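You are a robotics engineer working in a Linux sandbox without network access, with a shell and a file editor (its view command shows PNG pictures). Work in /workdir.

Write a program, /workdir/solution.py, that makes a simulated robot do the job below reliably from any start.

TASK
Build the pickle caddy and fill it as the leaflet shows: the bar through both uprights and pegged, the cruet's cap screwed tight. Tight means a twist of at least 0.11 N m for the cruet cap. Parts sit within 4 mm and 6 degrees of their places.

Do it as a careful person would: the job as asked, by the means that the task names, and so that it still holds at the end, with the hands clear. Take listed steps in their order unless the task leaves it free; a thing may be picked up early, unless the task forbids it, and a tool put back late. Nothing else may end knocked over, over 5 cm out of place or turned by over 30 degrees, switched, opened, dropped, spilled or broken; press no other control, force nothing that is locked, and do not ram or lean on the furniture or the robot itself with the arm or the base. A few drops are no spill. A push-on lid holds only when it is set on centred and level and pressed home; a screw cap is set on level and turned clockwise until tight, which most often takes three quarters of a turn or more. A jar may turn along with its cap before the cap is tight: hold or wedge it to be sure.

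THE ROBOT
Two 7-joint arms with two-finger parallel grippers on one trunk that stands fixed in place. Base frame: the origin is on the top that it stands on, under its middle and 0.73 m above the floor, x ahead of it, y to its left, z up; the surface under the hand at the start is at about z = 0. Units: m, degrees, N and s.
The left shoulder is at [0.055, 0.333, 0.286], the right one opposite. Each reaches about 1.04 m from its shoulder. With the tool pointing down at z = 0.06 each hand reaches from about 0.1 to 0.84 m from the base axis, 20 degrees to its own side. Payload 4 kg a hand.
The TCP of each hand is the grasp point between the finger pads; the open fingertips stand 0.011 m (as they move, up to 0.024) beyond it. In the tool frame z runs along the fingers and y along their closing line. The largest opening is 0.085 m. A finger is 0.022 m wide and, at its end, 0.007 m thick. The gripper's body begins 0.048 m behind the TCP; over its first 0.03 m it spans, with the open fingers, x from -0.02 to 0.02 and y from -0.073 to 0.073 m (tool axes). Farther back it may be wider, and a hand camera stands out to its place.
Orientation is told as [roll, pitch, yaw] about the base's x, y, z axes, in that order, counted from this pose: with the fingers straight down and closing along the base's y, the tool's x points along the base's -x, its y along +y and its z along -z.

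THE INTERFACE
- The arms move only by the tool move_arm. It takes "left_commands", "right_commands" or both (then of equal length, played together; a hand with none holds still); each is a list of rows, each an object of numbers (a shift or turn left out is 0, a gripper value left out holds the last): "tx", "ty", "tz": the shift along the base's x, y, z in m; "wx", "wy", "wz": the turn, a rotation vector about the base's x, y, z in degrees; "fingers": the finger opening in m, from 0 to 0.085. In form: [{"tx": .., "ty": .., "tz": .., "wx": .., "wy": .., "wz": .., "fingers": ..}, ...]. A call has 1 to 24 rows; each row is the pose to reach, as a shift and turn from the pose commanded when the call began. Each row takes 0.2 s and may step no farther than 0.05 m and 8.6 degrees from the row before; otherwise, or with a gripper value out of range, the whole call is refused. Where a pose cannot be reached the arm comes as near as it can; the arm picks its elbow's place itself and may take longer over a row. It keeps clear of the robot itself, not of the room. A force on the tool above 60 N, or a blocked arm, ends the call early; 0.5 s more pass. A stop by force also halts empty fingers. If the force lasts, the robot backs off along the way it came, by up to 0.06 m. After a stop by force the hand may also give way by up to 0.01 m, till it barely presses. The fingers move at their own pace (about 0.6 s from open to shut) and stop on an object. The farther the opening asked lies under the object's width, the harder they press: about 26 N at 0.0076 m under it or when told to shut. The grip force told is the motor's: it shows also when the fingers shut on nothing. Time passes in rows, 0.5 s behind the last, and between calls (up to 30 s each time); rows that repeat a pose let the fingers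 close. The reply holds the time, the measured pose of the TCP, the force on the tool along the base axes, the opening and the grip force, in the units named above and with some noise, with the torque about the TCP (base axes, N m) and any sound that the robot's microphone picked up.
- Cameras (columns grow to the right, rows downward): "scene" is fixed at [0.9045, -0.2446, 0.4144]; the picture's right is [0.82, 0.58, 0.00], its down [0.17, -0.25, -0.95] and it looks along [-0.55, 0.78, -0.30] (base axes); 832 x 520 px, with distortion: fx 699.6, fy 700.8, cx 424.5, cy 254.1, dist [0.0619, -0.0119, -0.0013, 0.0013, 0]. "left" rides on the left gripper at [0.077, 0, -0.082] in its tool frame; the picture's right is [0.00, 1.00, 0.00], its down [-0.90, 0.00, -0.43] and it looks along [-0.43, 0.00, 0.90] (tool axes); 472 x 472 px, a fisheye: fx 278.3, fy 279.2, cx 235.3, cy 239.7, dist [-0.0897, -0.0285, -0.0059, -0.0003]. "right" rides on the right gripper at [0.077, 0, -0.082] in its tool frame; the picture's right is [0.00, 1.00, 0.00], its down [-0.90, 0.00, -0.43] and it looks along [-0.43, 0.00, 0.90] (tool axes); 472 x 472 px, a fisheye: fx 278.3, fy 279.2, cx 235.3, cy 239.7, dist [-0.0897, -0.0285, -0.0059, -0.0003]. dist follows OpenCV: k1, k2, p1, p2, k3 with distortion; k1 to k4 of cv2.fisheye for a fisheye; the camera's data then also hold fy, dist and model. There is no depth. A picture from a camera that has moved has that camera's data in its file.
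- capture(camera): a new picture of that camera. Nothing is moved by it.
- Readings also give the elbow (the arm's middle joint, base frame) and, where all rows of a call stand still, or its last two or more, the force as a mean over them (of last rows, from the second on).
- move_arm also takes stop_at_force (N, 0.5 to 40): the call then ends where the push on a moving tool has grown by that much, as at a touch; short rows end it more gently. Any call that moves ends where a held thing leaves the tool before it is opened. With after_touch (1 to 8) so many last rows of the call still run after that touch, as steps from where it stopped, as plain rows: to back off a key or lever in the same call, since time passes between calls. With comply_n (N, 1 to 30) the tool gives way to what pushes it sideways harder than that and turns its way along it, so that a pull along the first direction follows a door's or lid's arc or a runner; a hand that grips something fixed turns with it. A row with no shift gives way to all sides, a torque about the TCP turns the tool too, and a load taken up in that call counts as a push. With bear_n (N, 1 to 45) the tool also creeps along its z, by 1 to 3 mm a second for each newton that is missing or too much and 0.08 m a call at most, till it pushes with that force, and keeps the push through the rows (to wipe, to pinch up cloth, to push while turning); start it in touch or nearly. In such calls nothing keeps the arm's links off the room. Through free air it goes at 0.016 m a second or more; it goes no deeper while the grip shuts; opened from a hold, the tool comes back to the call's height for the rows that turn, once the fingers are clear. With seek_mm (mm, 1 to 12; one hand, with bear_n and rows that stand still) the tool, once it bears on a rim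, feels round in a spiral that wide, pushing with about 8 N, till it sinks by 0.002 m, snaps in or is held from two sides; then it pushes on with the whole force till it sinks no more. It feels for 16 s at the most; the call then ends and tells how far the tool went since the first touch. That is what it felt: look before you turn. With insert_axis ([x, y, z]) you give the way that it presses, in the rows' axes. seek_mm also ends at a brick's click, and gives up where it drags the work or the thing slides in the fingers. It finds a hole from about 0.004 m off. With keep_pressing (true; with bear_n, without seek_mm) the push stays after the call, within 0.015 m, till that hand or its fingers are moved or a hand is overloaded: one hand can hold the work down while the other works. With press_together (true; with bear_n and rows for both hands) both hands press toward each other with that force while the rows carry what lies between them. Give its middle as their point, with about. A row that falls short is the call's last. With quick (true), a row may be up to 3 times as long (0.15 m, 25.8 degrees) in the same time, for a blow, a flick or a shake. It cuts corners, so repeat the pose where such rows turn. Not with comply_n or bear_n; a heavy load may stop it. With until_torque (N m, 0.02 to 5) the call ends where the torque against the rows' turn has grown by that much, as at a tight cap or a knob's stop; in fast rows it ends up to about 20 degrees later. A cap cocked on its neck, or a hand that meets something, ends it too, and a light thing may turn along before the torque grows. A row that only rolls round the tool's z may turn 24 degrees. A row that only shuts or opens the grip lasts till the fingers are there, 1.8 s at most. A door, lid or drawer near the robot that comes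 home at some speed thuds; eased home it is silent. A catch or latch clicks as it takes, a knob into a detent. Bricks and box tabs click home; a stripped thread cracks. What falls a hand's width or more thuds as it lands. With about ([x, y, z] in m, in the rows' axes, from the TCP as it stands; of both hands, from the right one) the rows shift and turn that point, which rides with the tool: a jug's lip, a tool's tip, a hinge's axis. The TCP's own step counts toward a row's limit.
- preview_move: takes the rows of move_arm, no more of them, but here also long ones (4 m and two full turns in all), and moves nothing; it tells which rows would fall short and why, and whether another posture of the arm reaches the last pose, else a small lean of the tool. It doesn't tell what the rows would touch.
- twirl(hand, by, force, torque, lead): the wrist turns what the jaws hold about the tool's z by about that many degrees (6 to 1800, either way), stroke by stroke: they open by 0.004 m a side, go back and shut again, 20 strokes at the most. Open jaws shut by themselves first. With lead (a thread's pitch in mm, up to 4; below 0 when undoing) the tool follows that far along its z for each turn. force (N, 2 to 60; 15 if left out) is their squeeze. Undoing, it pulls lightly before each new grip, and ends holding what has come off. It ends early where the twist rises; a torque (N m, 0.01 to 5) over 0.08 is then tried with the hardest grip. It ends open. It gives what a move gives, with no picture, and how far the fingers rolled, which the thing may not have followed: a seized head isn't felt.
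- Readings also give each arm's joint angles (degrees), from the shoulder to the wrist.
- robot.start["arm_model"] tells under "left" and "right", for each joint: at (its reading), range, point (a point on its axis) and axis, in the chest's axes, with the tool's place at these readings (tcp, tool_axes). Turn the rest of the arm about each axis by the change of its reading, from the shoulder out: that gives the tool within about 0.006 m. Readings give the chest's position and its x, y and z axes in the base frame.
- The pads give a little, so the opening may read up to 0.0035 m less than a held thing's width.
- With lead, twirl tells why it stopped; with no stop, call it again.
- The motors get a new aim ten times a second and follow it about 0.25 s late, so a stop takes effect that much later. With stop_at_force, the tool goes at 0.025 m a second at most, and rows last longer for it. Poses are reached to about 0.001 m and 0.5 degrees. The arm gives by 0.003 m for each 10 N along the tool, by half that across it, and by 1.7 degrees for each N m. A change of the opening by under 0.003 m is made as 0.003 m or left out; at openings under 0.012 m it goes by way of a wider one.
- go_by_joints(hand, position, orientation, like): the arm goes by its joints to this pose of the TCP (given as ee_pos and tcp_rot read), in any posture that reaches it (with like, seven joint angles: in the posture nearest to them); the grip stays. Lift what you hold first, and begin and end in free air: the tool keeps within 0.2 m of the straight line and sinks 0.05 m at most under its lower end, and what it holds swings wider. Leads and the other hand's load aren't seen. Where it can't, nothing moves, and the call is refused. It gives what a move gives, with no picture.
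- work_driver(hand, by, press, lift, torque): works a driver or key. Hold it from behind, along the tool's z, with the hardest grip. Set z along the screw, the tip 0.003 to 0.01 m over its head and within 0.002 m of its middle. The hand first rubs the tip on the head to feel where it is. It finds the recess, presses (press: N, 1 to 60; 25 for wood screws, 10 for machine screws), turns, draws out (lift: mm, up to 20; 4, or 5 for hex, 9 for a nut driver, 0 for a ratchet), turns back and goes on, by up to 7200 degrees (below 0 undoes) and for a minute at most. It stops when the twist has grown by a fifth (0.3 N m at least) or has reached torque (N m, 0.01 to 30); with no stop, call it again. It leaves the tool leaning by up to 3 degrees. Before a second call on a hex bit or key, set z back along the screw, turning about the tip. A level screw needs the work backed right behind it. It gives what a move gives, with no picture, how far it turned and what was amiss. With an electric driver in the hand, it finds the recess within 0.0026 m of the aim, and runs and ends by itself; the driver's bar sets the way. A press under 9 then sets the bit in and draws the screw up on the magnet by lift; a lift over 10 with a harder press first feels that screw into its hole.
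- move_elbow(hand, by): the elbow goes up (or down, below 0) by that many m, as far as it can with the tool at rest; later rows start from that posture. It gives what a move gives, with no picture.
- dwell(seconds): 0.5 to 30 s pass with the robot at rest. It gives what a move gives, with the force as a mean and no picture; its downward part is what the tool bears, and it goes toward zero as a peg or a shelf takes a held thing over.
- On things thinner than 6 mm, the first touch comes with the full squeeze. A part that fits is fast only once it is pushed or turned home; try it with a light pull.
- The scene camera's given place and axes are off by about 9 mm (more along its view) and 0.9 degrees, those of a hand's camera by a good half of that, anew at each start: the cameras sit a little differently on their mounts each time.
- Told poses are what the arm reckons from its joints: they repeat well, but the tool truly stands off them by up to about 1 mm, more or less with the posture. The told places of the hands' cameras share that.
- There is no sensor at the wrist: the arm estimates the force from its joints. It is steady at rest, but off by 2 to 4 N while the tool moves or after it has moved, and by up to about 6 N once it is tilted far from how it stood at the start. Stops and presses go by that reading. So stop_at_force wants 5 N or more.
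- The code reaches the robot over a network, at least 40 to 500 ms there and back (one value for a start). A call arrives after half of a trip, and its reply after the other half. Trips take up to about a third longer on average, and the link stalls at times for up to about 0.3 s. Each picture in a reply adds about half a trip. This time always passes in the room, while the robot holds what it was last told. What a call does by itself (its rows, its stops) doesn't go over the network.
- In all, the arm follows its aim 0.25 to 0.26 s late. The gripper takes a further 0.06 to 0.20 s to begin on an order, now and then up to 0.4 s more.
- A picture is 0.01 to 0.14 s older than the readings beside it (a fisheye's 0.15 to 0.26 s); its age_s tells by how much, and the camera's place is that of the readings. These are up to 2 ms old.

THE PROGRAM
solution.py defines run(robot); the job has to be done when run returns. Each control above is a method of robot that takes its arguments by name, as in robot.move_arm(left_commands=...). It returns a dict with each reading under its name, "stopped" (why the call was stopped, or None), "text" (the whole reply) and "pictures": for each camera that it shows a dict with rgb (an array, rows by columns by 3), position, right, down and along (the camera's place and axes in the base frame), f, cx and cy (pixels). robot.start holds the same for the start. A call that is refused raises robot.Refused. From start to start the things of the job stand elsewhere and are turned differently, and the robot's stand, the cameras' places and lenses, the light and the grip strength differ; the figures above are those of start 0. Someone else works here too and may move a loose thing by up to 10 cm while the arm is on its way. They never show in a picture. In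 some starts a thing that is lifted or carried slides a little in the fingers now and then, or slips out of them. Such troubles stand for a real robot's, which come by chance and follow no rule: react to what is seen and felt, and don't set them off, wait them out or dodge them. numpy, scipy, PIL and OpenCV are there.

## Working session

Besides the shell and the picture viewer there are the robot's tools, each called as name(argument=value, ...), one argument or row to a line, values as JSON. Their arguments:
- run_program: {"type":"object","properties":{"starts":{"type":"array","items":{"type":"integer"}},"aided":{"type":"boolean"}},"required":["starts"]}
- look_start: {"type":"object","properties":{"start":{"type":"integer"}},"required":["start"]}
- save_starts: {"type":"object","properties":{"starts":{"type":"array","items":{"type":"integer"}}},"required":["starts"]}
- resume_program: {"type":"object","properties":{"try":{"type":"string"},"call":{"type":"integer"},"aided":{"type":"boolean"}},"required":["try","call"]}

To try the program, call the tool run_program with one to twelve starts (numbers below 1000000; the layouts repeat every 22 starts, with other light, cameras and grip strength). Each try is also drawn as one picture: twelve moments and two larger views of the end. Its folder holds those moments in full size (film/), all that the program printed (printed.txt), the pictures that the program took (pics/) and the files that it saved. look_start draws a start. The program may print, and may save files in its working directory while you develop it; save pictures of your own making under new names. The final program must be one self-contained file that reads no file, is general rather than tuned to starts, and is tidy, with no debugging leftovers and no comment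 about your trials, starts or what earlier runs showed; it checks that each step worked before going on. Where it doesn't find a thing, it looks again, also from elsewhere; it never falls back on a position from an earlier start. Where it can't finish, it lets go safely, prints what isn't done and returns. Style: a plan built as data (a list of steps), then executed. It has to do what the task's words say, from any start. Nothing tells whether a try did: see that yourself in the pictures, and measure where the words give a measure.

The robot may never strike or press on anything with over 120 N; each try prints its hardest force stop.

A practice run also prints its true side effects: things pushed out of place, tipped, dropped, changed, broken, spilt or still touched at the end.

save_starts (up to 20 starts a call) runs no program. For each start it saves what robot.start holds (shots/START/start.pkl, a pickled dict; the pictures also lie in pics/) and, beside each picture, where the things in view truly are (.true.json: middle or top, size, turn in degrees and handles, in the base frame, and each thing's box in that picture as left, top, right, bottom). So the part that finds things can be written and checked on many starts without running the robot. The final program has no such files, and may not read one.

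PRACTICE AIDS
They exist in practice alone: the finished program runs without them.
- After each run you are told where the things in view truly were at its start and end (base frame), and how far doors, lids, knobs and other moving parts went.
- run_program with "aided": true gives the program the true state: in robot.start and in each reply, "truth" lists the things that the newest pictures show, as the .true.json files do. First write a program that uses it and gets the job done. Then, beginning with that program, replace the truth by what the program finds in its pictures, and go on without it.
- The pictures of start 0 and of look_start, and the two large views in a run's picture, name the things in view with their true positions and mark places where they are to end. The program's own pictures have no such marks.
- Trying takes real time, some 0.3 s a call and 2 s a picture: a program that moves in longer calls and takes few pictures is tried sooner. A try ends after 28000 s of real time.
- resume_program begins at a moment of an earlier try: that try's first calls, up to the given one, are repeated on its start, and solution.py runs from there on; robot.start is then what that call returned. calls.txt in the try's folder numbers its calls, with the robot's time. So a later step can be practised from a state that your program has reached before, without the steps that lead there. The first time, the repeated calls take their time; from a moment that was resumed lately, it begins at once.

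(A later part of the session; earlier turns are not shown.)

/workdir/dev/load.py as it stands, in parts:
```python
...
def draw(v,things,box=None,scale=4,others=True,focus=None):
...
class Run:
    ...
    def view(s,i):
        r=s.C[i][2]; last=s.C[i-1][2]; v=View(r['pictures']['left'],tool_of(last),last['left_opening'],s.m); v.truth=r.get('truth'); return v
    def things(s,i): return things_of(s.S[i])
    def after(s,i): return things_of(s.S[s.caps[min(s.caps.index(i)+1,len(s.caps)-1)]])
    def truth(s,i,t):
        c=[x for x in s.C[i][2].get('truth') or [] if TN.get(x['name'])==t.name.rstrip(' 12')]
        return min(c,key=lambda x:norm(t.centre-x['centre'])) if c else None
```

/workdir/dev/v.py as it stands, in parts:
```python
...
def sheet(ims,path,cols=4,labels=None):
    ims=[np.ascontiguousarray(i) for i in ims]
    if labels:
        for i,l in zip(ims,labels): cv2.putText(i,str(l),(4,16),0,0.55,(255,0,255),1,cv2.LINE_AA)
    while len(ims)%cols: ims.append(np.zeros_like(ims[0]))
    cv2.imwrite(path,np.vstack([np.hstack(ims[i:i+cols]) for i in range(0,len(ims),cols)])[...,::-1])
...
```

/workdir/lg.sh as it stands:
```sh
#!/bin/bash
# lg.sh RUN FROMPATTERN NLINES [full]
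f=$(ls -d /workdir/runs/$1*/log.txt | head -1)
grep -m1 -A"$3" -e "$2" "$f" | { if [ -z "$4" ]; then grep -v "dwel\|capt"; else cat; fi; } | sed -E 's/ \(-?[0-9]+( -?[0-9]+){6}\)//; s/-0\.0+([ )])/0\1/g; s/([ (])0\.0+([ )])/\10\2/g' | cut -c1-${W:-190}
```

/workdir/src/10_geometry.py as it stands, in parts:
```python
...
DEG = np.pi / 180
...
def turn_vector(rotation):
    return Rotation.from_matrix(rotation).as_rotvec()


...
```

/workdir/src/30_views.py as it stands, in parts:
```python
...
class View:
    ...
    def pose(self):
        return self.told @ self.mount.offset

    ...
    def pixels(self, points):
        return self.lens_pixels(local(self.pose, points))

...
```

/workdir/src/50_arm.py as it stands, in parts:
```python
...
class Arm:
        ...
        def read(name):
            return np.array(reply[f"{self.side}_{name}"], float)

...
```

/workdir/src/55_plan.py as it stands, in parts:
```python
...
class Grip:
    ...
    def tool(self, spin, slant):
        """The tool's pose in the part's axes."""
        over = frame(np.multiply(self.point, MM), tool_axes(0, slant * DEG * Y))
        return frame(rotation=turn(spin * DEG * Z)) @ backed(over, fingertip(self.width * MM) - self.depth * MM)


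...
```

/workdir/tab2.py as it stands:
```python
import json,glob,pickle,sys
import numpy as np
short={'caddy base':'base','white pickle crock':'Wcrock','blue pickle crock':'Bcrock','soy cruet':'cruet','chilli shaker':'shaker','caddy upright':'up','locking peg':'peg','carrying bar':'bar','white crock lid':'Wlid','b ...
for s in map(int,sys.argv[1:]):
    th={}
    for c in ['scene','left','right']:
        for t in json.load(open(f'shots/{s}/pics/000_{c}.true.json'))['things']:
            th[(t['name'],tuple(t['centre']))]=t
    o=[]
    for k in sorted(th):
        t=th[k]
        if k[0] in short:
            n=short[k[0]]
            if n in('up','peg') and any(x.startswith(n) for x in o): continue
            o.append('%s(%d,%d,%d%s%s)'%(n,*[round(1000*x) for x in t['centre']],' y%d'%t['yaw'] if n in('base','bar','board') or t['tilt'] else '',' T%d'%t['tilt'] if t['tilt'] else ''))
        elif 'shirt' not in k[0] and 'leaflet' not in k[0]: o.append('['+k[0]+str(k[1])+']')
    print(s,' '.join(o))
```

```bash
cd /workdir && W=170 ./lg.sh 017_start8 "STEP upright 1" 75
```

```text
==== STEP upright 1 call 35 t51
  #36 move 7  t76 (433.9 867.1 224.2) (0 -0.2 -49.8) F(-0.7 -0.5 1.3) T(0.10 -0.16 0.02) op85.0 
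  #39 move 8  t79 (452.2 826.8 217.2) (-12.8 13.0 -111.5) F(-1.6 -0.7 1.5) T(-0.05 -0.17 -0.06) op85.0 
LOCATE 0.82 upright 1 (435.5 866.7 84.9) T0.2 err(-0.5 -0.3 -0.1) trueT0 yawerr0.0 sc(82 85) cpu0
TAKE upright 1 cost0.9 grip(0, 0, 135) tilt0 roll54>-35
  #42 move 10  t83 (436.1 866.6 207.3) (0.3 0 179.9) F(-0.1 1.1 1.9) T(0.04 0.05 -0.01) op27.7 
  #45 move 1  t85 (435.3 867.4 195.7) (0.3 -0.1 -180.0) F(-1.2 -0.8 1.5) T(0.20 -0.18 0.03) op27.7 
  #46 move 8 stop_a=8 t87 (436.2 866.3 156.8) (-0.3 0.1 180.0) F(1.6 0.4 1.0) T(-0.22 0.25 0.10) op27.7 
  #47 move 1  t88 (436.1 866.8 157.3) (-0.4 0 -179.5) F(0.7 0.7 1.1) T(-0.22 0.11 0.05) op10.1 
TAKE upright 1 (435.6 866.7 84.8) T0.1 err(-0.4 -0.3 -0.2) trueT0 yawerr0.2 sc(88 85) cpu0
  #48 move 12  t92 (357.6 632.7 185.5) (0.1 0 -100.3) F(-0.5 -0.6 1.9) T(0.03 -0.08 0.09) op10.1 
SEE_BASE base (444.2 618.2 24.0) T0.0 err(-0.8 0.2 0) trueT0 yawerr0.1 sc(77) cpu0
SEE_LOAD upright 1 (357.6 630.5 112.7) T0.5 err(-0.4 -3.5 -0.3) trueT1 yawerr-0.7 inhand(-2.5 1.1 145.5)(0.1 -0.4 -57.3) sc(48 35 51 49 35 38 53 34) cpu1
  #51 move 1  t94 (357.5 635.6 185.1) (-0.2 0.2 -99.4) F(-0.6 0.3 1.8) T(-0.05 -0.16 0.04) op10.1 
  #52 move 12 stop_a=7 t96 (357.5 635.2 180.8) (-0.3 0.3 -99.5) F(-1.5 -0.6 1.3) T(-0.05 -0.19 0.06) op10.1 ["stopped in row 5 (left hand): the force on the tool changed 
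  #53 move 1  t96 (357.7 635.2 185.1) (-0.3 0.4 -99.5) F(0 -0.9 -0.9) T(0.05 -0.01 -0.06) op10.1 
SEE_BASE base (444.2 618.1 24.0) T0.0 err(-0.8 0.1 0) trueT0 yawerr0.1 sc(76) cpu0
SEE_LOAD upright 1 (357.5 633.3 112.1) T0.2 err(-0.5 -2.7 0.1) trueT2 yawerr0.2 inhand(-2.4 1.0 145.5)(0.2 -0.4 -57.3) sc(52 56) cpu0
  #56 move 1  t99 (357.7 635.1 184.6) (-0.3 0.3 -99.5) F(-0.7 -0.4 -1.2) T(-0.02 -0.10 -0.06) op10.1 
  #57 move 12 stop_a=7 t100 (358.2 635.3 181.0) (-0.7 0 -99.5) F(-0.4 0.5 2.5) T(-0.14 -0.12 0.11) op10.1 ["stopped in row 5 (left hand): the force on the tool changed by
  #58 move 2 bear_n=10 seek_m=3 t118 (358.2 636.8 177.6) (-0.4 0.2 -97.0) F(-0.1 -2.8 8.5) T(-0.01 0.11 -0.08) op10.1 ['the left tool went since the first touch: [0.0, 0.
  #59 move 1  t118 (358.0 636.9 177.6) (-0.4 0.2 -97.9) F(-0.9 -1.4 3.3) T(0.05 0.05 -0.05) op10.1 
BEAR upright 1 (357.7 635.0 105.1) T0.0 err(-0.3 -1.0 -6.9) trueT2 yawerr1.8 sc() cpu0
INSERT height 14.1 sc(49 35 38 53 34 76 52 56) cpu1
  #60 move 4 bear_n=18 t120 (359.3 638.8 175.5) (-0.3 0.5 -97.9) F(-1.7 -1.4 14.9) T(-0.05 0.13 0.03) op10.1 
  #61 move 1  t120 (358.2 637.5 175.1) (-0.3 0.5 -97.9) F(1.3 0.3 4.2) T(0.08 0.27 0.03) op10.1 
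BEAR upright 1 (358.1 636.0 102.6) T0.4 err(0.1 0 -9.4) trueT2 yawerr1.8 sc() cpu0
  #62 move 1  t122 (358.1 637.3 173.2) (-0.4 -0.2 -97.9) F(-1.1 -2.1 1.2) T(0.23 -0.06 0.06) op19.5 
  #63 move 3  t123 (358.7 637.4 223.7) (-0.3 -0.1 -97.9) F(-1.4 -0.6 0.4) T(0.15 -0.10 -0.29) op19.5 
SEE_BASE base (444.2 618.4 24.0) T0.0 err(-0.8 -0.6 0) trueT0 yawerr0 sc(71) cpu0
!!!! TROUBLE the upright 1 does not sit in its seat
RECOVER 
  #66 move 2  t125 (358.9 637.6 253.5) (-0.4 -0.1 -98.0) F(0.3 0.3 0.1) T(-0.06 0.25 -0.11) op19.5 
  #67 move 2  t126 (357.3 632.9 230.8) (-0.1 -0.1 -90.2) F(-0.2 -0.1 1.5) T(-0.05 0.16 0.13) op19.5 
  #70 move 14  t131 (358.0 633.5 231.1) (-0.3 0.3 170.0) F(0.1 -0.4 1.9) T(0.08 0.11 0) op19.5 
LOCATE 0.32 upright 1 (378.8 493.5 17.0) T90.0 err(-8.2 -68.5 -24.0) trueT90 yawerr57.3 sc(7 7 32 32 15) cpu1
  #73 move 4  t136 (379.6 494.3 157.6) (0.1 -0.1 170.2) F(-2.3 -1.0 -1.4) T(0.21 -0.16 -0.03) op19.5 
  #76 move 6  t139 (361.9 532.2 149.7) (18.0 -2.2 -150.3) F(-0.1 -0.4 -0.1) T(-0.09 0.10 -0.02) op19.5 
LOCATE 0.21 upright 1 (379.5 493.5 17.0) T90.0 err(-7.5 -68.5 -24.0) trueT90 yawerr54.6 sc(21 20 21 13 12 11) cpu1
  #79 move 18  t146 (299.6 849.7 279.9) (0.2 -0.3 -10.1) F(-0.9 -2.2 -0.9) T(0.14 -0.11 -0.04) op85.0 
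  #80 move 1  t146 (300.3 850.4 279.5) (-0.1 0.1 -10.2) F(-0.1 -0.7 0) T(-0.04 0.01 0.06) op85.0 
  #83 move 6  t150 (329.6 621.3 280.2) (0 0.0 -20.0) F(0 2.3 0.5) T(-0.42 -0.06 -0.02) op85.0 
  #86 move 10  t154 (330.3 399.9 280.7) (0.3 0.5 -89.9) F(0 -0.1 1.0) T(0.01 0.08 -0.06) op85.0 
  #89 move 5  t157 (340.0 218.9 280.2) (0 0.0 -110.4) F(-0.6 0.3 0) T(-0.05 -0.02 -0.03) op85.0 
  #92 move 10  t161 (370.4 399.1 280.1) (-0.4 -0.2 -179.9) F(1.1 -2.6 -0.7) T(0.37 0.17 -0.04) op85.0 
  #95 move 6  t164 (359.2 640.6 279.8) (0.3 0 180.0) F(0.4 -0.6 -0.4) T(0.05 0.11 0) op85.0 
```

```bash
cd /workdir && cat > /tmp/a.py <<'E'
exec(open('/workdir/dev/load.py').read())
ims=[]
for run,names in (('017_start8',None),('017_start20',None),('017_start12',None)):
    R=Run(run)
    caps=[i for i in R.caps if R.S[i]['load'] and 'upright' in R.S[i]['load']]
    print(run,caps)
    i=caps[0]; v=R.view(i); T=R.after(i); t=T[R.S[i]['load']]; print(R.truth(i,t))
    bottom=t.pose[:3,3]
    ims.append(draw(v,[t,T['base']],110,5,focus=bottom)); 
    im=draw(v,[],None,5); c=v.pixels(bottom)*5; c=c.astype(int); ims.append(im[c[1]-275:c[1]+275,c[0]-275:c[0]+275])
sheet(ims[0::2]+ims[1::2],'pics/a.png',3)
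E
python3 /tmp/a.py
```

```text
017_start8 [50, 55, 181, 186]
{'name': 'caddy upright', 'centre': [0.358, 0.634, 0.113], 'size': [0.01, 0.056, 0.146], 'yaw': 170.0, 'tilt': 1, 'foot_top_z': [0.039, 0.187]}
017_start20 [50, 55, 80]
{'name': 'caddy upright', 'centre': [0.39, 0.562, 0.113], 'size': [0.01, 0.056, 0.146], 'yaw': 90.0, 'tilt': 1, 'foot_top_z': [0.04, 0.187]}
017_start12 [50, 73]
{'name': 'caddy upright', 'centre': [0.472, 0.789, 0.113], 'size': [0.01, 0.056, 0.146], 'yaw': 76.0, 'tilt': 2, 'foot_top_z': [0.039, 0.187]}
```

View /workdir/pics/a.png

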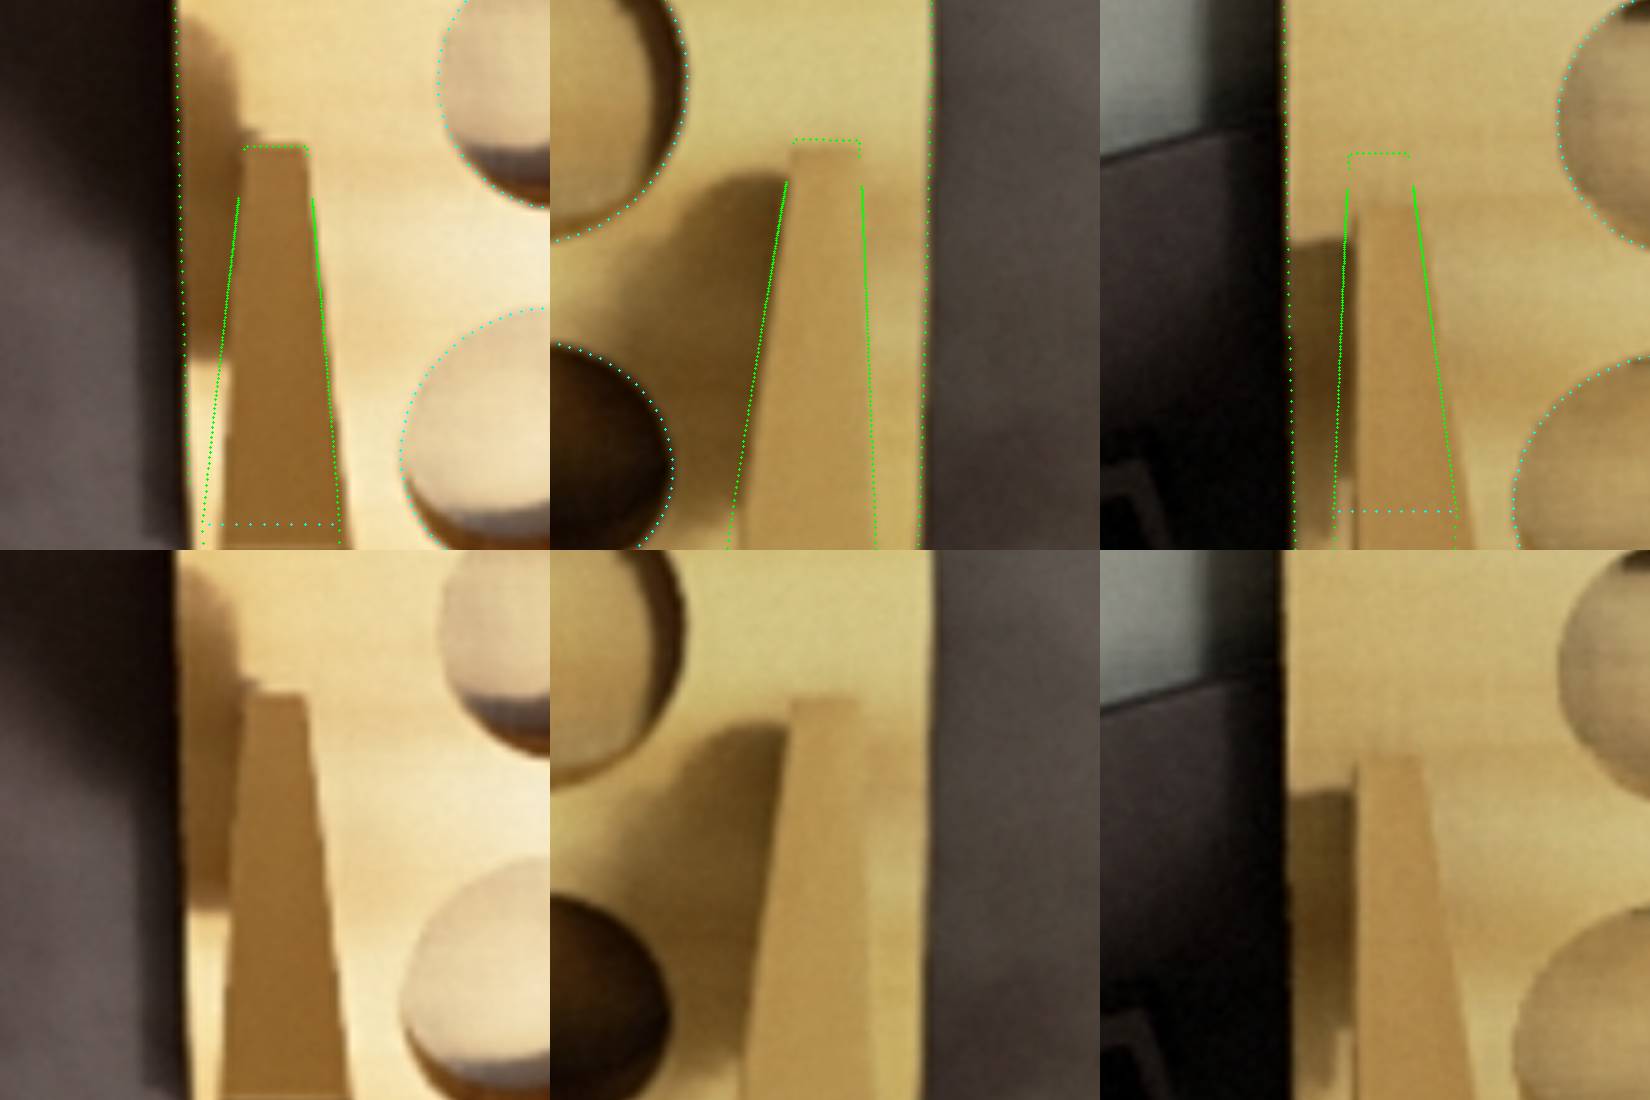

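```bash
cd /workdir && cat > /tmp/a.py <<'E'
exec(open('/workdir/dev/load.py').read())
ims=[]
for run,names in (('017_start8',None),('017_start20',None),('017_start12',None)):
    R=Run(run)
    caps=[i for i in R.caps if R.S[i]['load'] and 'upright' in R.S[i]['load']]
    i=caps[0]; v=R.view(i); T=R.things(i); t=T[R.S[i]['load']]
    print(np.round(R.S[i]['in_hand'][:3,3]*1000,1), np.round(R.m.offset[:3,3]*1000,1), np.round(turn_vector(R.m.offset[:3,:3])/DEG,2))
    t.pose=v.tool@R.S[i]['in_hand']
    im=draw(v,[t],None,3); ims.append(im[500:1416,480:960])
sheet(ims,'pics/a.png',3)
E
python3 /tmp/a.py
```

```text
[ -0.7   1.2 145.5] [-0.4  5.  -7. ] [ 0.44  0.11 -0.12]
[ -0.4   0.3 145.1] [2. 1. 4.] [ 0.02  0.19 -0.34]
[  0.3  -0.  144.6] [-3.8 -3.5  1.5] [0.39 0.37 0.08]
```

View /workdir/pics/a.png

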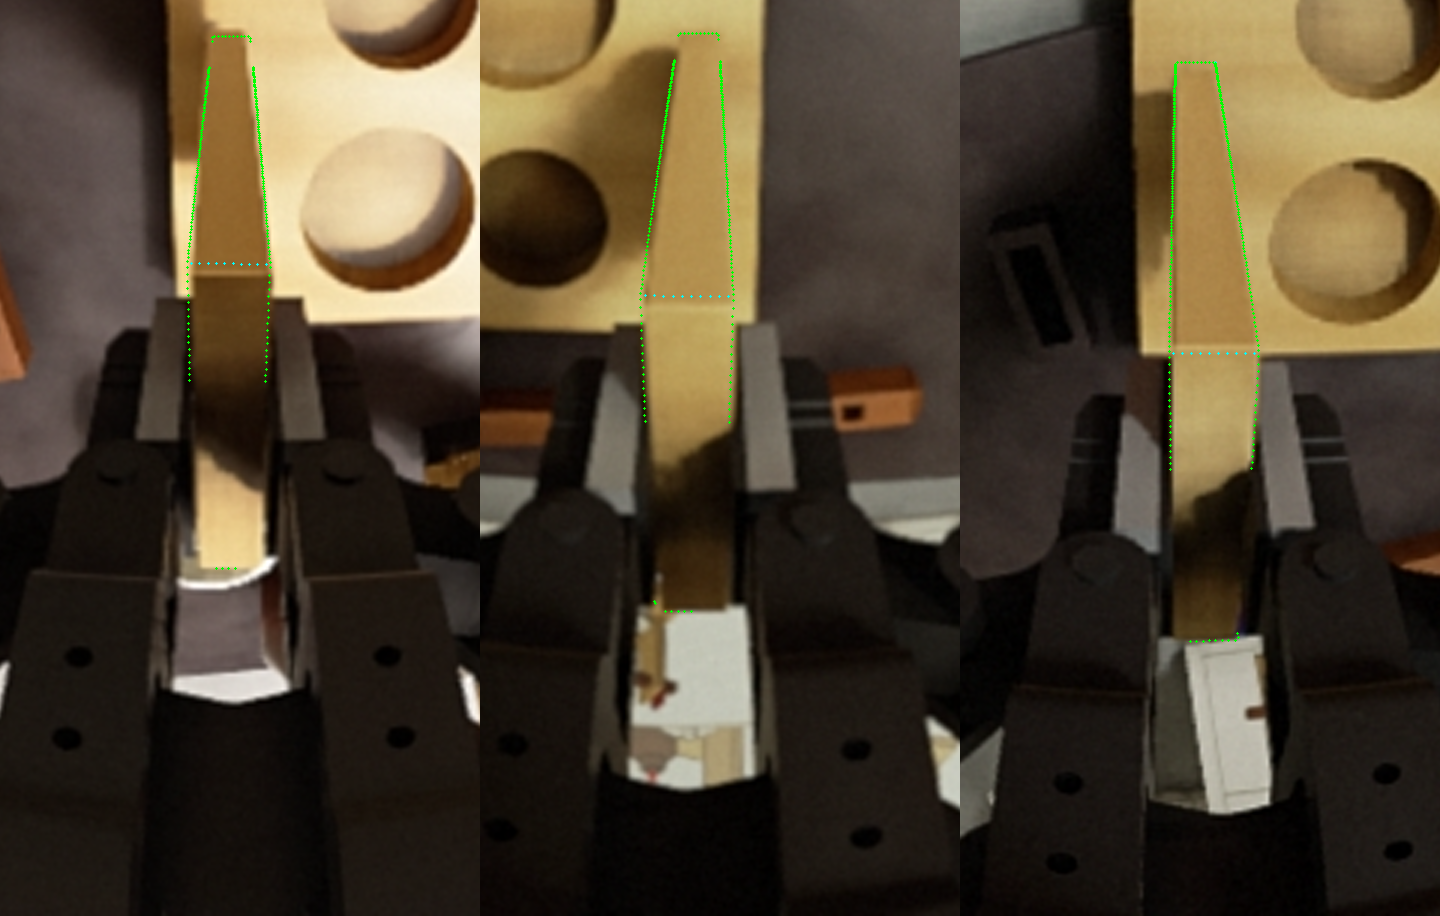

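```bash
cd /workdir && for r in 017_start20 017_start12; do grep -E "STEP|stop_a=7|seek|INSERT|SEE_LOAD|bear_n" runs/$r/log.txt | sed -E 's/ \(-?[0-9]+( -?[0-9]+){6}\)//; s/ sc\(.*//; s/ T\([^)]*\)//; s/\["stopped in row ([0-9]+).*/stop\1/' | cut -c1-150; done
```

```text
==== STEP upright 1 call 35 t53
SEE_LOAD upright 1 (388.0 561.3 113.5) T0.3 err(-2.0 -0.7 0.5) trueT1 yawerr-0.1 inhand(-1.4 0.7 145.1)(0.1 -0.0 -57.3)
  #52 move 12 stop_a=7 t100 (390.8 562.0 180.8) (0.1 0.3 -179.3) F(-0.2 -1.3 1.6) op10.0 stop5
SEE_LOAD upright 1 (389.7 560.8 112.5) T0.3 err(-2.3 -0.2 -0.5) trueT1 yawerr-0.7 inhand(-1.7 1.2 145.1)(0.2 -0.1 -57.3)
  #57 move 12 stop_a=7 t105 (390.3 561.5 180.6) (-0.3 0.0 -178.8) F(-1.0 0.0 0.9) op10.0 stop5
  #58 move 2 bear_n=10 seek_m=3 t123 (394.3 561.7 160.3) (-0.1 0.0 -178.8) F(-3.2 0.3 8.5) op10.0 ['the left tool went since the first touch: [0.0024,
INSERT height -2.8
  #60 move 4 bear_n=18 t126 (394.6 561.8 159.9) (-0.3 0.1 -179.8) F(-4.9 -1.1 15.9) op10.0 
==== STEP upright 2 call 65 t131
SEE_LOAD upright 2 (389.1 737.2 114.6) T0.5 err(-0.9 -0.8 -0.4) trueT1 yawerr-0.3 inhand(0.9 0.5 144.2)(-0.2 0.0 -57.3)
  #82 move 12 stop_a=7 t155 (389.2 738.3 162.1) (-0.3 -0.3 -179.4) F(0.6 -0.7 5.8) op10.0 
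INSERT height -0.2
  #83 move 4 bear_n=18 t157 (389.8 739.4 161.9) (-0.3 -0.1 -179.5) F(-1.0 -2.3 17.5) op10.0 
==== STEP white crock call 88 t162
SEE_LOAD white crock (428.0 613.2 66.1) T0.2 err(-0.0 -0.8 0.1) trueT0 inhand(7.1 0.5 48.0)(-9.9 0.2 -56.4)
  #105 move 12 stop_a=7 t192 (425.6 614.9 66.5) (0.2 -10.3 -149.4) F(0.7 -0.3 0.2) op55.6 stop12
INSERT height -0.0
  #106 move 4 bear_n=10 t193 (425.9 614.9 66.3) (0.0 -10.2 -149.3) F(-0.8 -2.1 7.8) op55.6 
==== STEP blue crock call 111 t197
SEE_LOAD blue crock (314.0 849.3 57.5) T0.5 err(0.0 -0.7 -0.5) trueT1 inhand(-27.3 0.3 37.1)(40.6 0.1 -40.5)
  #128 move 8 stop_a=7 t226 (309.9 843.9 57.2) (-0.1 45.5 -120.2) F(0.5 -0.8 2.6) op54.8 stop8
SEE_LOAD blue crock (424.1 686.0 67.9) T0.5 err(0.1 0.0 -0.1) trueT0 inhand(0.6 -0.1 47.3)(0.3 -0.1 -57.3)
  #147 move 12 stop_a=7 t257 (426.2 685.3 65.4) (0.0 0.5 -89.5) F(-0.1 0.6 4.5) op56.0 
INSERT height 0.1
  #148 move 4 bear_n=10 t259 (426.3 685.5 65.4) (0.0 0.6 -89.5) F(0.2 1.2 6.8) op56.0 
==== STEP white lid call 153 t263
SEE_LOAD white lid (337.1 430.1 46.0) T0.2 err(0.1 -0.9 1.0) trueT1 inhand(0.4 0.7 37.9)(0.1 -0.0 -57.3)
  #176 move 7 stop_a=7 t298 (335.9 430.9 51.3) (0.1 -0.1 -165.0) F(-0.7 -0.1 1.8) op15.6 stop6
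SEE_LOAD white lid (336.7 428.6 46.1) T0.5 err(-0.3 -1.4 1.1) trueT3 inhand(-0.2 1.4 37.5)(-0.3 -0.0 -57.3)
  #195 move 7 stop_a=7 t324 (337.3 430.7 50.2) (-0.1 -0.5 -165.2) F(0.8 0.0 1.8) op15.6 stop6
SEE_LOAD white lid (427.0 613.9 87.4) T0.3 err(0.0 -1.1 0.4) trueT1 inhand(0.6 0.8 38.6)(-0.2 -0.1 -57.3)
  #214 move 5 stop_a=7 t351 (424.7 613.8 102.8) (0.0 0.1 -134.4) F(0.1 -1.1 2.5) op15.6 
INSERT height -0.8
  #215 move 4 bear_n=30 t352 (425.5 614.7 100.1) (0.0 0.6 -134.4) F(-5.6 -5.5 28.1) op15.6 
==== STEP blue lid call 220 t357
SEE_LOAD blue lid (425.5 684.4 87.9) T1.0 err(0.5 -1.6 -0.1) trueT1 inhand(-1.2 0.6 37.9)(0.2 -0.4 -57.3)
  #237 move 5 stop_a=7 t385 (425.4 687.0 101.9) (-0.5 0.4 -104.2) F(-0.4 0.0 2.6) op15.6 
INSERT height -1.0
  #238 move 4 bear_n=30 t386 (426.4 687.7 100.3) (-0.3 0.6 -104.2) F(-6.5 -4.6 28.5) op15.6 
==== STEP cruet call 243 t391
SEE_LOAD cruet (354.6 613.7 77.7) T0.8 err(-1.4 -0.3 -0.3) trueT1 inhand(-7.8 0.8 53.3)(9.6 0.2 -56.5)
  #260 move 12 stop_a=7 t423 (352.3 614.6 71.6) (0.4 9.4 165.6) F(-0.3 0.5 1.8) op45.6 stop12
INSERT height -0.3
  #261 move 4 bear_n=10 t424 (352.3 614.6 71.5) (0.2 9.5 165.5) F(-1.8 -0.5 8.1) op45.6 
==== STEP shaker call 266 t429
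SEE_LOAD shaker (353.4 685.4 80.3) T0.3 err(-0.6 -0.6 0.3) trueT0 inhand(0.3 0.5 78.4)(0.1 -0.3 -57.3)
  #283 move 12 stop_a=7 t457 (354.2 685.9 96.2) (-0.4 0.3 -134.3) F(-1.0 -1.2 5.1) op33.6 
INSERT height -0.2
  #284 move 4 bear_n=10 t459 (354.2 686.1 96.2) (-0.4 0.5 -134.4) F(-1.4 -1.3 9.2) op33.6 
==== STEP upright 1 call 35 t54
SEE_LOAD upright 1 (472.3 788.5 113.5) T0.2 err(0.3 -0.5 0.5) trueT2 yawerr-0.3 inhand(-2.0 0.1 144.6)(-0.1 0.1 -57.3)
  #52 move 12 stop_a=7 t96 (476.7 787.8 163.4) (-0.1 -0.2 165.6) F(0.6 -0.2 2.9) op9.9 
INSERT height 0.8
  #53 move 4 bear_n=18 t98 (477.1 789.4 161.1) (-0.3 0.1 165.7) F(-1.5 0.4 14.2) op9.9 
==== STEP upright 2 call 58 t102
SEE_LOAD upright 2 (430.6 617.1 114.0) T0.5 err(1.6 0.1 0.0) trueT0 yawerr-0.3 inhand(0.3 0.4 144.9)(-0.1 -0.2 -57.3)
  #75 move 12 stop_a=7 t127 (431.6 617.8 163.5) (-0.1 0.0 165.8) F(-0.5 -0.5 4.8) op9.9 
INSERT height 0.6
  #76 move 4 bear_n=18 t129 (432.7 618.6 162.5) (-0.2 0.2 165.9) F(-1.2 0.4 15.2) op9.9 
==== STEP white crock call 81 t133
SEE_LOAD white crock (429.0 745.0 66.6) T0.1 err(1.0 -0.0 0.6) trueT0 inhand(-0.3 0.6 48.3)(0.1 0.2 -57.3)
  #98 move 12 stop_a=7 t160 (426.5 746.1 66.4) (0.0 0.2 -104.1) F(-0.7 0.0 2.1) op55.8 
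INSERT height 0.1
  #99 move 4 bear_n=10 t162 (426.7 746.3 66.4) (0.0 0.2 -104.1) F(-1.8 -1.2 8.2) op55.8 
==== STEP blue crock call 104 t166
SEE_LOAD blue crock (409.3 675.3 66.4) T0.4 err(0.3 -0.7 0.4) trueT0 inhand(6.1 0.4 47.8)(-9.7 -0.1 -56.5)
  #121 move 12 stop_a=7 t193 (409.1 678.7 66.0) (-0.1 -9.9 -89.1) F(-0.6 0.1 0.7) op54.4 
INSERT height -0.2
  #122 move 4 bear_n=10 t195 (409.2 678.8 65.9) (0.1 -10.0 -89.2) F(-1.9 -1.4 6.0) op54.4 
==== STEP white lid call 127 t199
SEE_LOAD white lid (428.4 746.5 87.1) T0.6 err(0.4 0.5 0.1) trueT1 inhand(0.5 -0.2 38.3)(-0.1 -0.2 -57.3)
  #144 move 6 stop_a=7 t226 (426.5 746.2 102.1) (-0.3 -0.2 -134.7) F(-0.1 -0.2 2.2) op15.6 
INSERT height -1.2
  #145 move 4 bear_n=30 t228 (427.2 746.8 99.9) (0.0 0.3 -134.7) F(-5.7 -6.9 28.2) op15.6 
==== STEP blue lid call 150 t232
SEE_LOAD blue lid (269.2 890.0 44.3) T0.2 err(0.2 -1.0 0.3) trueT3 inhand(-0.4 0.4 38.5)(0.0 -0.1 -57.3)
  #167 move 7 stop_a=7 t257 (268.2 891.9 50.8) (-0.2 0.2 -105.1) F(0.2 -0.5 1.5) op15.6 stop7
SEE_LOAD blue lid (409.0 675.6 88.4) T0.5 err(-0.0 -1.4 -0.6) trueT0 inhand(-0.6 0.6 37.7)(-0.1 0.2 -57.3)
  #186 move 6 stop_a=7 t282 (409.5 677.3 101.8) (0.3 0.1 -119.7) F(-0.3 -0.7 2.2) op15.6 
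INSERT height -0.9
  #187 move 4 bear_n=30 t284 (410.3 678.2 99.7) (0.3 0.4 -119.6) F(-4.3 -5.7 29.8) op15.6 
==== STEP cruet call 192 t288
SEE_LOAD cruet (365.1 331.0 66.2) T0.5 err(1.1 1.0 -1.8) trueT1 inhand(-30.8 -1.0 43.7)(40.5 -0.1 -40.5)
  #209 move 7 stop_a=7 t319 (362.1 339.4 62.7) (-0.4 45.1 104.7) F(-0.5 2.3 0.9) op45.2 stop7
SEE_LOAD cruet (495.9 729.3 77.7) T0.1 err(-0.1 0.3 -0.3) trueT0 inhand(6.1 -0.6 53.4)(-9.9 0.0 -56.4)
  #228 move 12 stop_a=7 t349 (498.8 728.0 71.8) (0.0 -10.0 150.4) F(-1.0 0.5 2.5) op45.6 
INSERT height 0.1
  #229 move 4 bear_n=10 t350 (498.8 728.1 71.8) (0.0 -10.0 150.4) F(-1.3 -0.4 8.9) op45.6 
==== STEP shaker call 234 t355
SEE_LOAD shaker (477.9 659.2 82.4) T0.2 err(-0.1 -0.8 -0.6) trueT0 inhand(-0.3 0.3 76.7)(0.0 -0.2 -57.3)
  #251 move 12 stop_a=7 t383 (479.0 659.6 94.5) (-0.4 0.2 -149.6) F(1.4 0.9 2.2) op33.3 
INSERT height -0.2
  #252 move 4 bear_n=10 t384 (479.1 659.9 94.4) (-0.2 0.1 -149.6) F(-1.4 -1.0 10.5) op33.3 
```

```bash
cd /workdir && cat dev/e5.py dev/e6.py dev/e7.py dev/e8.py; for r in 014 016; do echo; W=200 ./lg.sh $r "#1 " 32 full; done; for s in 3 6 8 9 14 16; do python3 tab2.py $s | grep -o "^[0-9]* \|base([^)]*)\|leaf([^)]*)\|bar([^)]*)" | tr '\n' ' '; echo; done
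```

```text
    go((0.36,0.45,0.28),-160); look()
    cap=thing('cap',tr('cruet cap')); c=cap.centre
    Q=tool_axes(-147*DEG,np.cross(Z,level(33*DEG))*20*DEG)
    say('wrist',norm(c-0.309*Q[:,2]-(0.06,0.33,0.286)))
    g=frame(c+Z*0.000-Q[:,2]*0.011,Q)
    A.move(shifted(g,-Q[:,2]*0.07),opening=0.05); look(); A.move(g); A.set_opening(0.024); look()
    A.move(shifted(g,Z*0.1)); look()
    p=frame((0.36,0.39,g[2,3]),Q); A.move(shifted(p,Z*0.1)); A.move(shifted(p,Z*0.01)); A.move(p,step=0.004); A.set_opening(0.05)
    cap.pose=A.pose@inverse(g)@cap.pose
    up(0.12); c=cap.centre; go((c[0],c[1],0.11),-160); v1=look(); go((c[0],c[1],0.11),-70); v2=look(); go((c[0],c[1],0.07),-160); look()
    go((c[0],c[1],0.036),-160); look(); A.set_opening(0.024); look()
    up(0.3); look()
    go((0.45,0.25,0.33),-180); go((0.45,0.13,0.27),-180); look('right'); up(0.30); look('right'); up(0.36); look('right'); go((0.45,0.3,0.33),-180)
    t=tr('soy cruet')['centre']; go((t[0],t[1],0.3),-60); up(0.14); look(); up(0.125); look()
    at((0.4157,0.6608,0.120)); up(0.098,step=0.002,stop_at_force=7); look()
    robot.dwell(seconds=0.5)
    for stroke in range(8):
        p0=A.pose.copy(); say('stroke',stroke)
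        for k in range(2):
            A.play([frame(A.pose[:3,3],turn(-Z*a*DEG)@A.pose[:3,:3]) for a in (0,0,0,5,10,15,20,25,30,35,40,45,45,45)],bear_n=15,until_torque=0.2)
            if A.stopped: break
        st=A.stopped; look()
        if st and stroke>0: break
        A.set_opening(0.042); look(); A.move(frame(A.pose[:3,3],p0[:3,:3])); A.set_opening(0.02)
    A.note(robot.dwell(seconds=0.5))
    A.set_opening(0.042); A.note(robot.dwell(seconds=0.5)); look(); up(0.2); look()
    for stroke in range(4):
        p0=A.pose.copy(); say('stroke',stroke)
        for k in range(4):
            A.play([frame(A.pose[:3,3],turn(-Z*a*DEG)@A.pose[:3,:3]) for a in ((0,0,0,0) if k==0 else ())+(6,12,18,24,24,24,24)],bear_n=15,keep_pressing=True)
            look(); say('     ====',tr('cruet cap')['yaw'],tr('cruet cap')['centre'],tr('soy cruet')['yaw'],tr('caddy base')['yaw'],'Tz',A.torque[2],'Fz',A.force[2],'z',A.pose[2,3])
        A.set_opening(0.042); A.move(frame((0.4177,0.6620,0.103),tool_axes(-60*DEG))); A.set_opening(0.02)
    say(tr('cruet cap'))
    A.set_opening(0.042);  up(0.2); look()
    def rep(tag):
        look(); a,b=tr('cruet cap')['yaw'],tr('soy cruet')['yaw']; say('     ====',tag,a,b,'rel',(a-b)%360,tr('caddy base')['centre'],tr('caddy base')['tilt'],tr('soy cruet')['tilt'],'z',A.pose[2,3],'op',A.opening)
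    A.set_opening(0.042); look()
    for tilt,N in ((0,16),(0,19),(2,16),(3.5,16),(5,16),(5,8),(0,16)):
        c=tr('cruet cap')['centre']; up(0.112); A.move(frame((c[0],c[1],0.107),tool_axes(-60*DEG))); A.move(frame((c[0],c[1],0.107),tool_axes(-60*DEG))); A.set_opening(0.02)
        A.move(turned(A.pose,turn(unit((1,1,0))*tilt*DEG),np.array([c[0],c[1],0.03])))
        A.play([shifted(A.pose,-Z*N*0.0003)]); say('     ==== F',A.force,A.torque)
        T=[];F=[]
        for k in range(6):
            z=A.pose[:3,2]; A.play([frame(A.pose[:3,3],turn(z*a*DEG)@A.pose[:3,:3]) for a in (5,10)],bear_n=N); T.append(A.torque[2]); F.append(A.force)
        say('     ====',T,np.mean(T),np.mean(F,0),A.torque); rep((tilt,N))
        A.play([shifted(A.pose,Z*N*0.0003)]); A.set_opening(0.042)
    up(0.2); look()

  #1 move 1  t252 [418.4, 661.4, 102.6] [0.2, 0.2, -60.0] F [-0.1, 0.7, 1.3] T [-0.13, 0.07, -0.02] op42.5 g0 [-25, 38, 27, 95, -21, 50, -58] 
  #2 capt 0 
  #3 move 1  t253 [418.7, 661.4, 134.8] [0.2, 0.2, -60.0] F [-0.9, 1.6, 0.9] T [-0.21, -0.12, -0.07] op42.5 g0 [-24, 36, 28, 93, -19, 55, -60] 
  #4 move 1  t254 [419.6, 663.5, 134.8] [-0.3, -0.3, -60.0] F [-1.3, -0.3, 0.1] T [0.14, -0.25, -0.04] op22.2 g0 [-25, 36, 28, 92, -20, 56, -59] 
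  #5 move 1  t255 [419.4, 663.6, 128.5] [-0.3, -0.3, -60.0] F [1.3, 0.0, 1.9] T [0.08, 0.21, 0.03] op22.2 g0 [-25, 37, 28, 93, -20, 55, -59] 
  #6 move 9 {'stop_at_force': 7} t257 [419.6, 663.6, 119.7] [-0.4, -0.3, -60.0] F [-0.7, 0.3, 2.9] T [-0.05, -0.03, -0.06] op22.2 g0 [-25, 37, 27, 93, -20, 54, -59] ["stopped in row 9 (left hand): the
  #7 capt 0 
     ==== touch -138.0 148.0 rel 74.0 [0.42, 0.663, 0.094] Tz -0.06 Fz 2.9 z 0.1197 op 0.0222
  #8 move 6 {'bear_n': 25} t260 [419.8, 664.0, 119.5] [-0.2, -0.1, -59.9] F [-2.2, -4.5, 23.2] T [-0.16, 0.62, -0.02] op20.3 g10 [-25, 37, 27, 93, -20, 54, -59] 
  #9 capt 0 
     ==== press 25 -138.0 148.0 rel 74.0 [0.42, 0.663, 0.094] Tz -0.02 Fz 23.2 z 0.1195 op 0.0203
  #10 move 11 {'bear_n': 25} t262 [419.6, 662.7, 120.1] [-0.3, -0.1, -93.8] F [1.8, -1.2, 1.2] T [0.09, 0.37, -0.06] op23.0 g1 [-30, 36, 18, 93, -13, 52, -31] ['stops so far: 1, the hardest at 60 N', 
  #11 capt 0 
     ==== 25 -153.0 133.0 rel 74.0 [0.42, 0.664, 0.094] Tz -0.06 Fz 1.2 z 0.1201 op 0.023
  #12 move 11 {'bear_n': 25} t266 [420.2, 664.0, 119.7] [-0.6, 0.1, -141.5] F [-4.1, -4.6, 24.3] T [0.15, 0.45, 0.05] op20.7 g4 [-38, 35, 6, 93, -3, 50, 7] ['stops so far: 1, the hardest at 60 N']
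  #13 capt 0 
     ==== 25 -155.0 131.0 rel 74.0 [0.421, 0.666, 0.094] Tz 0.05 Fz 24.3 z 0.1197 op 0.0207
  #14 move 1  t267 [419.9, 662.8, 120.7] [-0.3, 0.2, -141.7] F [0.8, -1.0, 1.9] T [0.12, 0.22, 0.05] op21.8 g0 [-38, 35, 6, 93, -4, 50, 8] ['stops so far: 1, the hardest at 60 N', 'stopped in row 1 (l
  #15 move 11  t270 [420.7, 665.9, 134.7] [0.0, 0.1, -60.0] F [-1.8, -0.1, 0.2] T [0.02, -0.08, 0.04] op21.8 g0 [-25, 36, 28, 92, -19, 56, -60] ['stops so far: 1, the hardest at 60 N']
  #16 move 1  t270 [420.8, 666.1, 128.4] [-0.1, 0.0, -60.1] F [0.3, 0.6, 3.5] T [0.0, 0.16, 0.08] op21.8 g0 [-25, 37, 27, 92, -20, 55, -59] ['stops so far: 1, the hardest at 60 N']
  #17 move 9 {'stop_at_force': 7} t273 [420.9, 666.5, 120.4] [-0.1, 0.0, -60.1] F [-1.6, 1.3, 3.5] T [-0.14, 0.03, 0.11] op22.2 g0 [-25, 37, 27, 93, -20, 54, -59] ['stops so far: 1, the hardest at 60 
  #18 capt 0 
     ==== touch -155.0 131.0 rel 74.0 [0.42, 0.665, 0.094] Tz 0.11 Fz 3.5 z 0.1204 op 0.0222
  #19 move 6 {'bear_n': 40} t275 [422.3, 667.5, 119.3] [-0.1, 0.0, -60.0] F [-6.1, -4.8, 40.5] T [-0.4, 0.64, 0.13] op25.0 g6 [-25, 38, 27, 92, -20, 54, -59] ['stops so far: 1, the hardest at 60 N']
  #20 capt 0 
     ==== press 40 -155.0 131.0 rel 74.0 [0.421, 0.665, 0.094] Tz 0.13 Fz 40.5 z 0.1193 op 0.025
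  #21 move 11 {'bear_n': 40} t278 [420.9, 664.1, 120.2] [-0.4, 0.3, -107.7] F [-11.0, -14.0, 42.5] T [0.15, 0.4, 0.18] op21.5 g9 [-33, 36, 15, 93, -10, 51, -20] ['stops so far: 1, the hardest at 60 N'
  #22 capt 0 
     ==== 40 -158.0 128.0 rel 74.0 [0.422, 0.669, 0.095] Tz 0.18 Fz 42.5 z 0.1202 op 0.0215
  #23 move 11 {'bear_n': 40} t281 [421.1, 666.4, 73.5] [0.1, 0.3, -156.0] F [-3.3, -0.9, 6.7] T [0.14, -0.31, 0.11] op62.8 g4 [-42, 40, 0, 95, -1, 44, 20] ['stops so far: 1, the hardest at 60 N']
  #24 capt 0 
     ==== 40 -167.0 119.0 rel 74.0 [0.422, 0.666, 0.094] Tz 0.11 Fz 6.7 z 0.0735 op 0.0628
  #25 move 2  t283 [420.9, 665.4, 131.0] [-0.1, 0.1, -156.0] F [-0.8, -0.1, 1.1] T [-0.19, -0.11, 0.01] op22.2 g0 [-42, 35, 1, 92, 0, 52, 19] ['stops so far: 1, the hardest at 60 N']

  #1 move 1  t252 [418.4, 661.4, 102.6] [0.2, 0.2, -60.0] F [-0.1, 0.7, 1.3] T [-0.13, 0.07, -0.02] op42.5 g0 [-25, 38, 27, 95, -21, 50, -58] 
  #2 capt 0 
  #3 move 1  t253 [418.0, 661.2, 112.1] [0.2, 0.2, -60.1] F [-0.7, 0.8, -1.3] T [-0.12, -0.04, -0.13] op42.5 g0 [-25, 37, 27, 95, -20, 51, -59] 
  #4 move 1  t253 [420.0, 664.0, 107.0] [-0.3, -0.3, -60.0] F [-2.1, -1.1, 1.7] T [0.22, -0.32, 0.05] op42.5 g0 [-26, 38, 27, 94, -21, 52, -58] 
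  #5 move 1  t254 [419.9, 662.6, 106.5] [0.1, 0.2, -60.0] F [-1.9, 0.4, 1.2] T [0.01, -0.27, 0.06] op42.5 g0 [-25, 38, 27, 95, -21, 51, -58] 
  #6 move 1  t255 [420.0, 662.6, 106.7] [0.2, 0.2, -60.0] F [-1.8, 0.3, 0.9] T [0.01, -0.26, 0.04] op31.2 g24 [-25, 38, 27, 95, -21, 51, -58] 
  #7 move 1  t256 [420.0, 662.6, 106.7] [0.2, 0.2, -60.0] F [-1.7, 0.3, 1.1] T [0.01, -0.24, 0.01] op31.2 g25 [-25, 38, 27, 95, -21, 51, -58] 
  #8 move 1  t257 [420.0, 662.7, 106.6] [0.2, 0.2, -60.0] F [-4.1, -1.8, 10.1] T [-0.06, -0.17, 0.01] op31.2 g25 [-25, 38, 27, 95, -21, 51, -58] 
     ==== F [-4.1 -1.8 10.1] [-0.06 -0.17  0.01]
  #9 move 2 {'bear_n': 16} t258 [419.9, 663.5, 105.2] [0.3, 0.4, -69.6] F [-3.7, -2.3, 13.4] T [-0.01, 0.12, 0.08] op31.2 g26 [-27, 38, 24, 95, -19, 50, -50] 
  #10 move 2 {'bear_n': 16} t258 [419.8, 664.1, 103.5] [0.1, 0.2, -79.6] F [-2.3, -1.1, 12.9] T [-0.05, 0.06, 0.12] op31.6 g25 [-29, 38, 21, 94, -17, 50, -42] 
  #11 move 2 {'bear_n': 16} t260 [420.1, 664.3, 101.7] [0.1, 0.7, -89.5] F [-1.9, 0.2, 14.1] T [-0.11, 0.14, 0.18] op31.2 g25 [-30, 37, 19, 95, -15, 48, -34] 
  #12 move 2 {'bear_n': 16} t260 [420.6, 664.7, 100.9] [0.0, 0.5, -99.6] F [-3.3, -2.3, 12.5] T [0.34, -0.12, 0.16] op31.2 g25 [-32, 37, 16, 94, -13, 48, -26] 
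  #13 move 2 {'bear_n': 16} t261 [420.1, 664.7, 100.7] [-0.2, 0.5, -109.4] F [-4.8, -2.1, 16.8] T [0.19, 0.02, 0.19] op31.2 g25 [-33, 37, 13, 94, -10, 48, -18] 
  #14 move 2 {'bear_n': 16} t262 [420.3, 664.9, 100.6] [-0.3, 0.6, -119.5] F [-3.1, -2.2, 15.0] T [0.3, 0.16, 0.12] op31.2 g24 [-35, 37, 11, 94, -8, 48, -10] 
     ==== [np.float64(0.08), np.float64(0.12), np.float64(0.18), np.float64(0.16), np.float64(0.19), np.float64(0.12)] 0.14166666666666666 [-3.18333333 -1.63333333 14.11666667] [0.3  0.16 0.12]
  #15 capt 0 
     ==== (0, 16) 166.0 92.0 rel 74.0 [0.449, 0.621, 0.024] 0 0 z 0.1006 op 0.0312
  #16 move 1  t263 [420.6, 664.7, 100.7] [-0.5, 0.6, -119.7] F [-2.0, -1.1, 8.1] T [0.39, 0.06, 0.02] op31.2 g24 [-35, 37, 11, 94, -8, 48, -10] 
  #17 move 1  t265 [420.5, 664.5, 100.8] [-0.5, 0.6, -119.7] F [0.2, -2.0, 1.7] T [0.25, 0.07, -0.04] op42.5 g0 [-35, 37, 11, 94, -8, 48, -10] 
  #18 move 1  t266 [420.1, 662.5, 108.1] [-0.1, 0.4, -119.7] F [-0.1, 0.2, 0.1] T [0.03, 0.03, -0.13] op42.5 g0 [-35, 36, 11, 94, -8, 49, -10] 
  #19 move 8  t268 [421.3, 665.3, 106.8] [0.0, 0.1, -60.3] F [-1.6, -1.3, 2.0] T [0.16, -0.24, 0.06] op42.5 g0 [-25, 39, 27, 94, -21, 52, -58] 
  #20 move 1  t269 [420.8, 664.4, 107.6] [0.0, -0.3, -59.9] F [-0.1, -0.1, -0.9] T [-0.05, 0.01, 0.01] op42.5 g0 [-26, 38, 27, 94, -21, 52, -58] 
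  #21 move 1  t270 [420.7, 664.4, 107.8] [0.0, -0.3, -59.9] F [-0.6, 0.2, -1.2] T [-0.09, -0.05, 0.03] op31.6 g25 [-26, 38, 27, 94, -21, 52, -58] 
  #22 move 1  t271 [420.7, 664.4, 107.8] [0.0, -0.3, -59.9] F [-0.4, 0.2, -1.2] T [-0.07, -0.02, 0.03] op31.6 g25 [-26, 38, 27, 94, -21, 52, -58] 
  #23 move 1  t271 [420.8, 664.6, 107.7] [0.1, -0.4, -59.9] F [-3.0, -2.0, 9.7] T [-0.17, 0.04, 0.03] op31.6 g25 [-26, 38, 27, 94, -21, 52, -58] 
     ==== F [-3.  -2.   9.7] [-0.17  0.04  0.03]
  #24 move 2 {'bear_n': 19} t272 [420.5, 666.0, 103.9] [-0.1, -0.3, -69.5] F [-5.2, -2.2, 15.8] T [0.03, -0.2, 0.15] op31.6 g25 [-27, 38, 24, 94, -19, 51, -50] 
  #25 move 2 {'bear_n': 19} t273 [420.5, 665.7, 100.1] [0.0, -0.1, -79.7] F [-3.3, -1.4, 12.0] T [-0.09, 0.03, 0.2] op32.0 g25 [-29, 38, 21, 94, -17, 50, -42] 
  #26 move 2 {'bear_n': 19} t274 [420.7, 665.8, 98.9] [0.0, -0.2, -89.4] F [-3.3, -4.4, 19.4] T [0.22, 0.3, 0.25] op32.0 g25 [-31, 38, 19, 94, -15, 49, -34] 
  #27 move 2 {'bear_n': 19} t275 [421.2, 665.9, 98.8] [0.0, 0.1, -99.7] F [-3.8, -2.8, 18.1] T [-0.02, 0.01, 0.16] op32.0 g25 [-32, 38, 16, 94, -13, 49, -25] 
  #28 move 2 {'bear_n': 19} t276 [420.5, 665.9, 98.7] [0.0, 0.0, -109.4] F [-1.0, -2.8, 18.9] T [-0.15, 0.43, 0.31] op32.0 g25 [-34, 38, 13, 94, -11, 48, -17] 
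  #29 move 2 {'bear_n': 19} t277 [420.9, 666.1, 98.7] [0.0, -0.2, -119.6] F [-2.4, -1.3, 17.5] T [-0.11, 0.3, 0.11] op32.0 g25 [-36, 38, 11, 94, -9, 48, -9] 
3  base(358,597,24 y3) bar(210,600,20 y90) leaf(45,675,133) 
6  base(406,684,24 y1) bar(272,565,20 y-88) leaf(102,649,133) 
8  base(445,618,24 y-10) bar(257,667,20 y90) leaf(94,634,133) 
9  base(415,665,24 y18) bar(260,620,20 y-89) leaf(88,643,133) 
14  base(417,687,24 y7) bar(268,647,20 y90) leaf(95,650,133) 
16  base(391,623,24 y179) bar(263,649,20 y89) leaf(97,628,133) 
```

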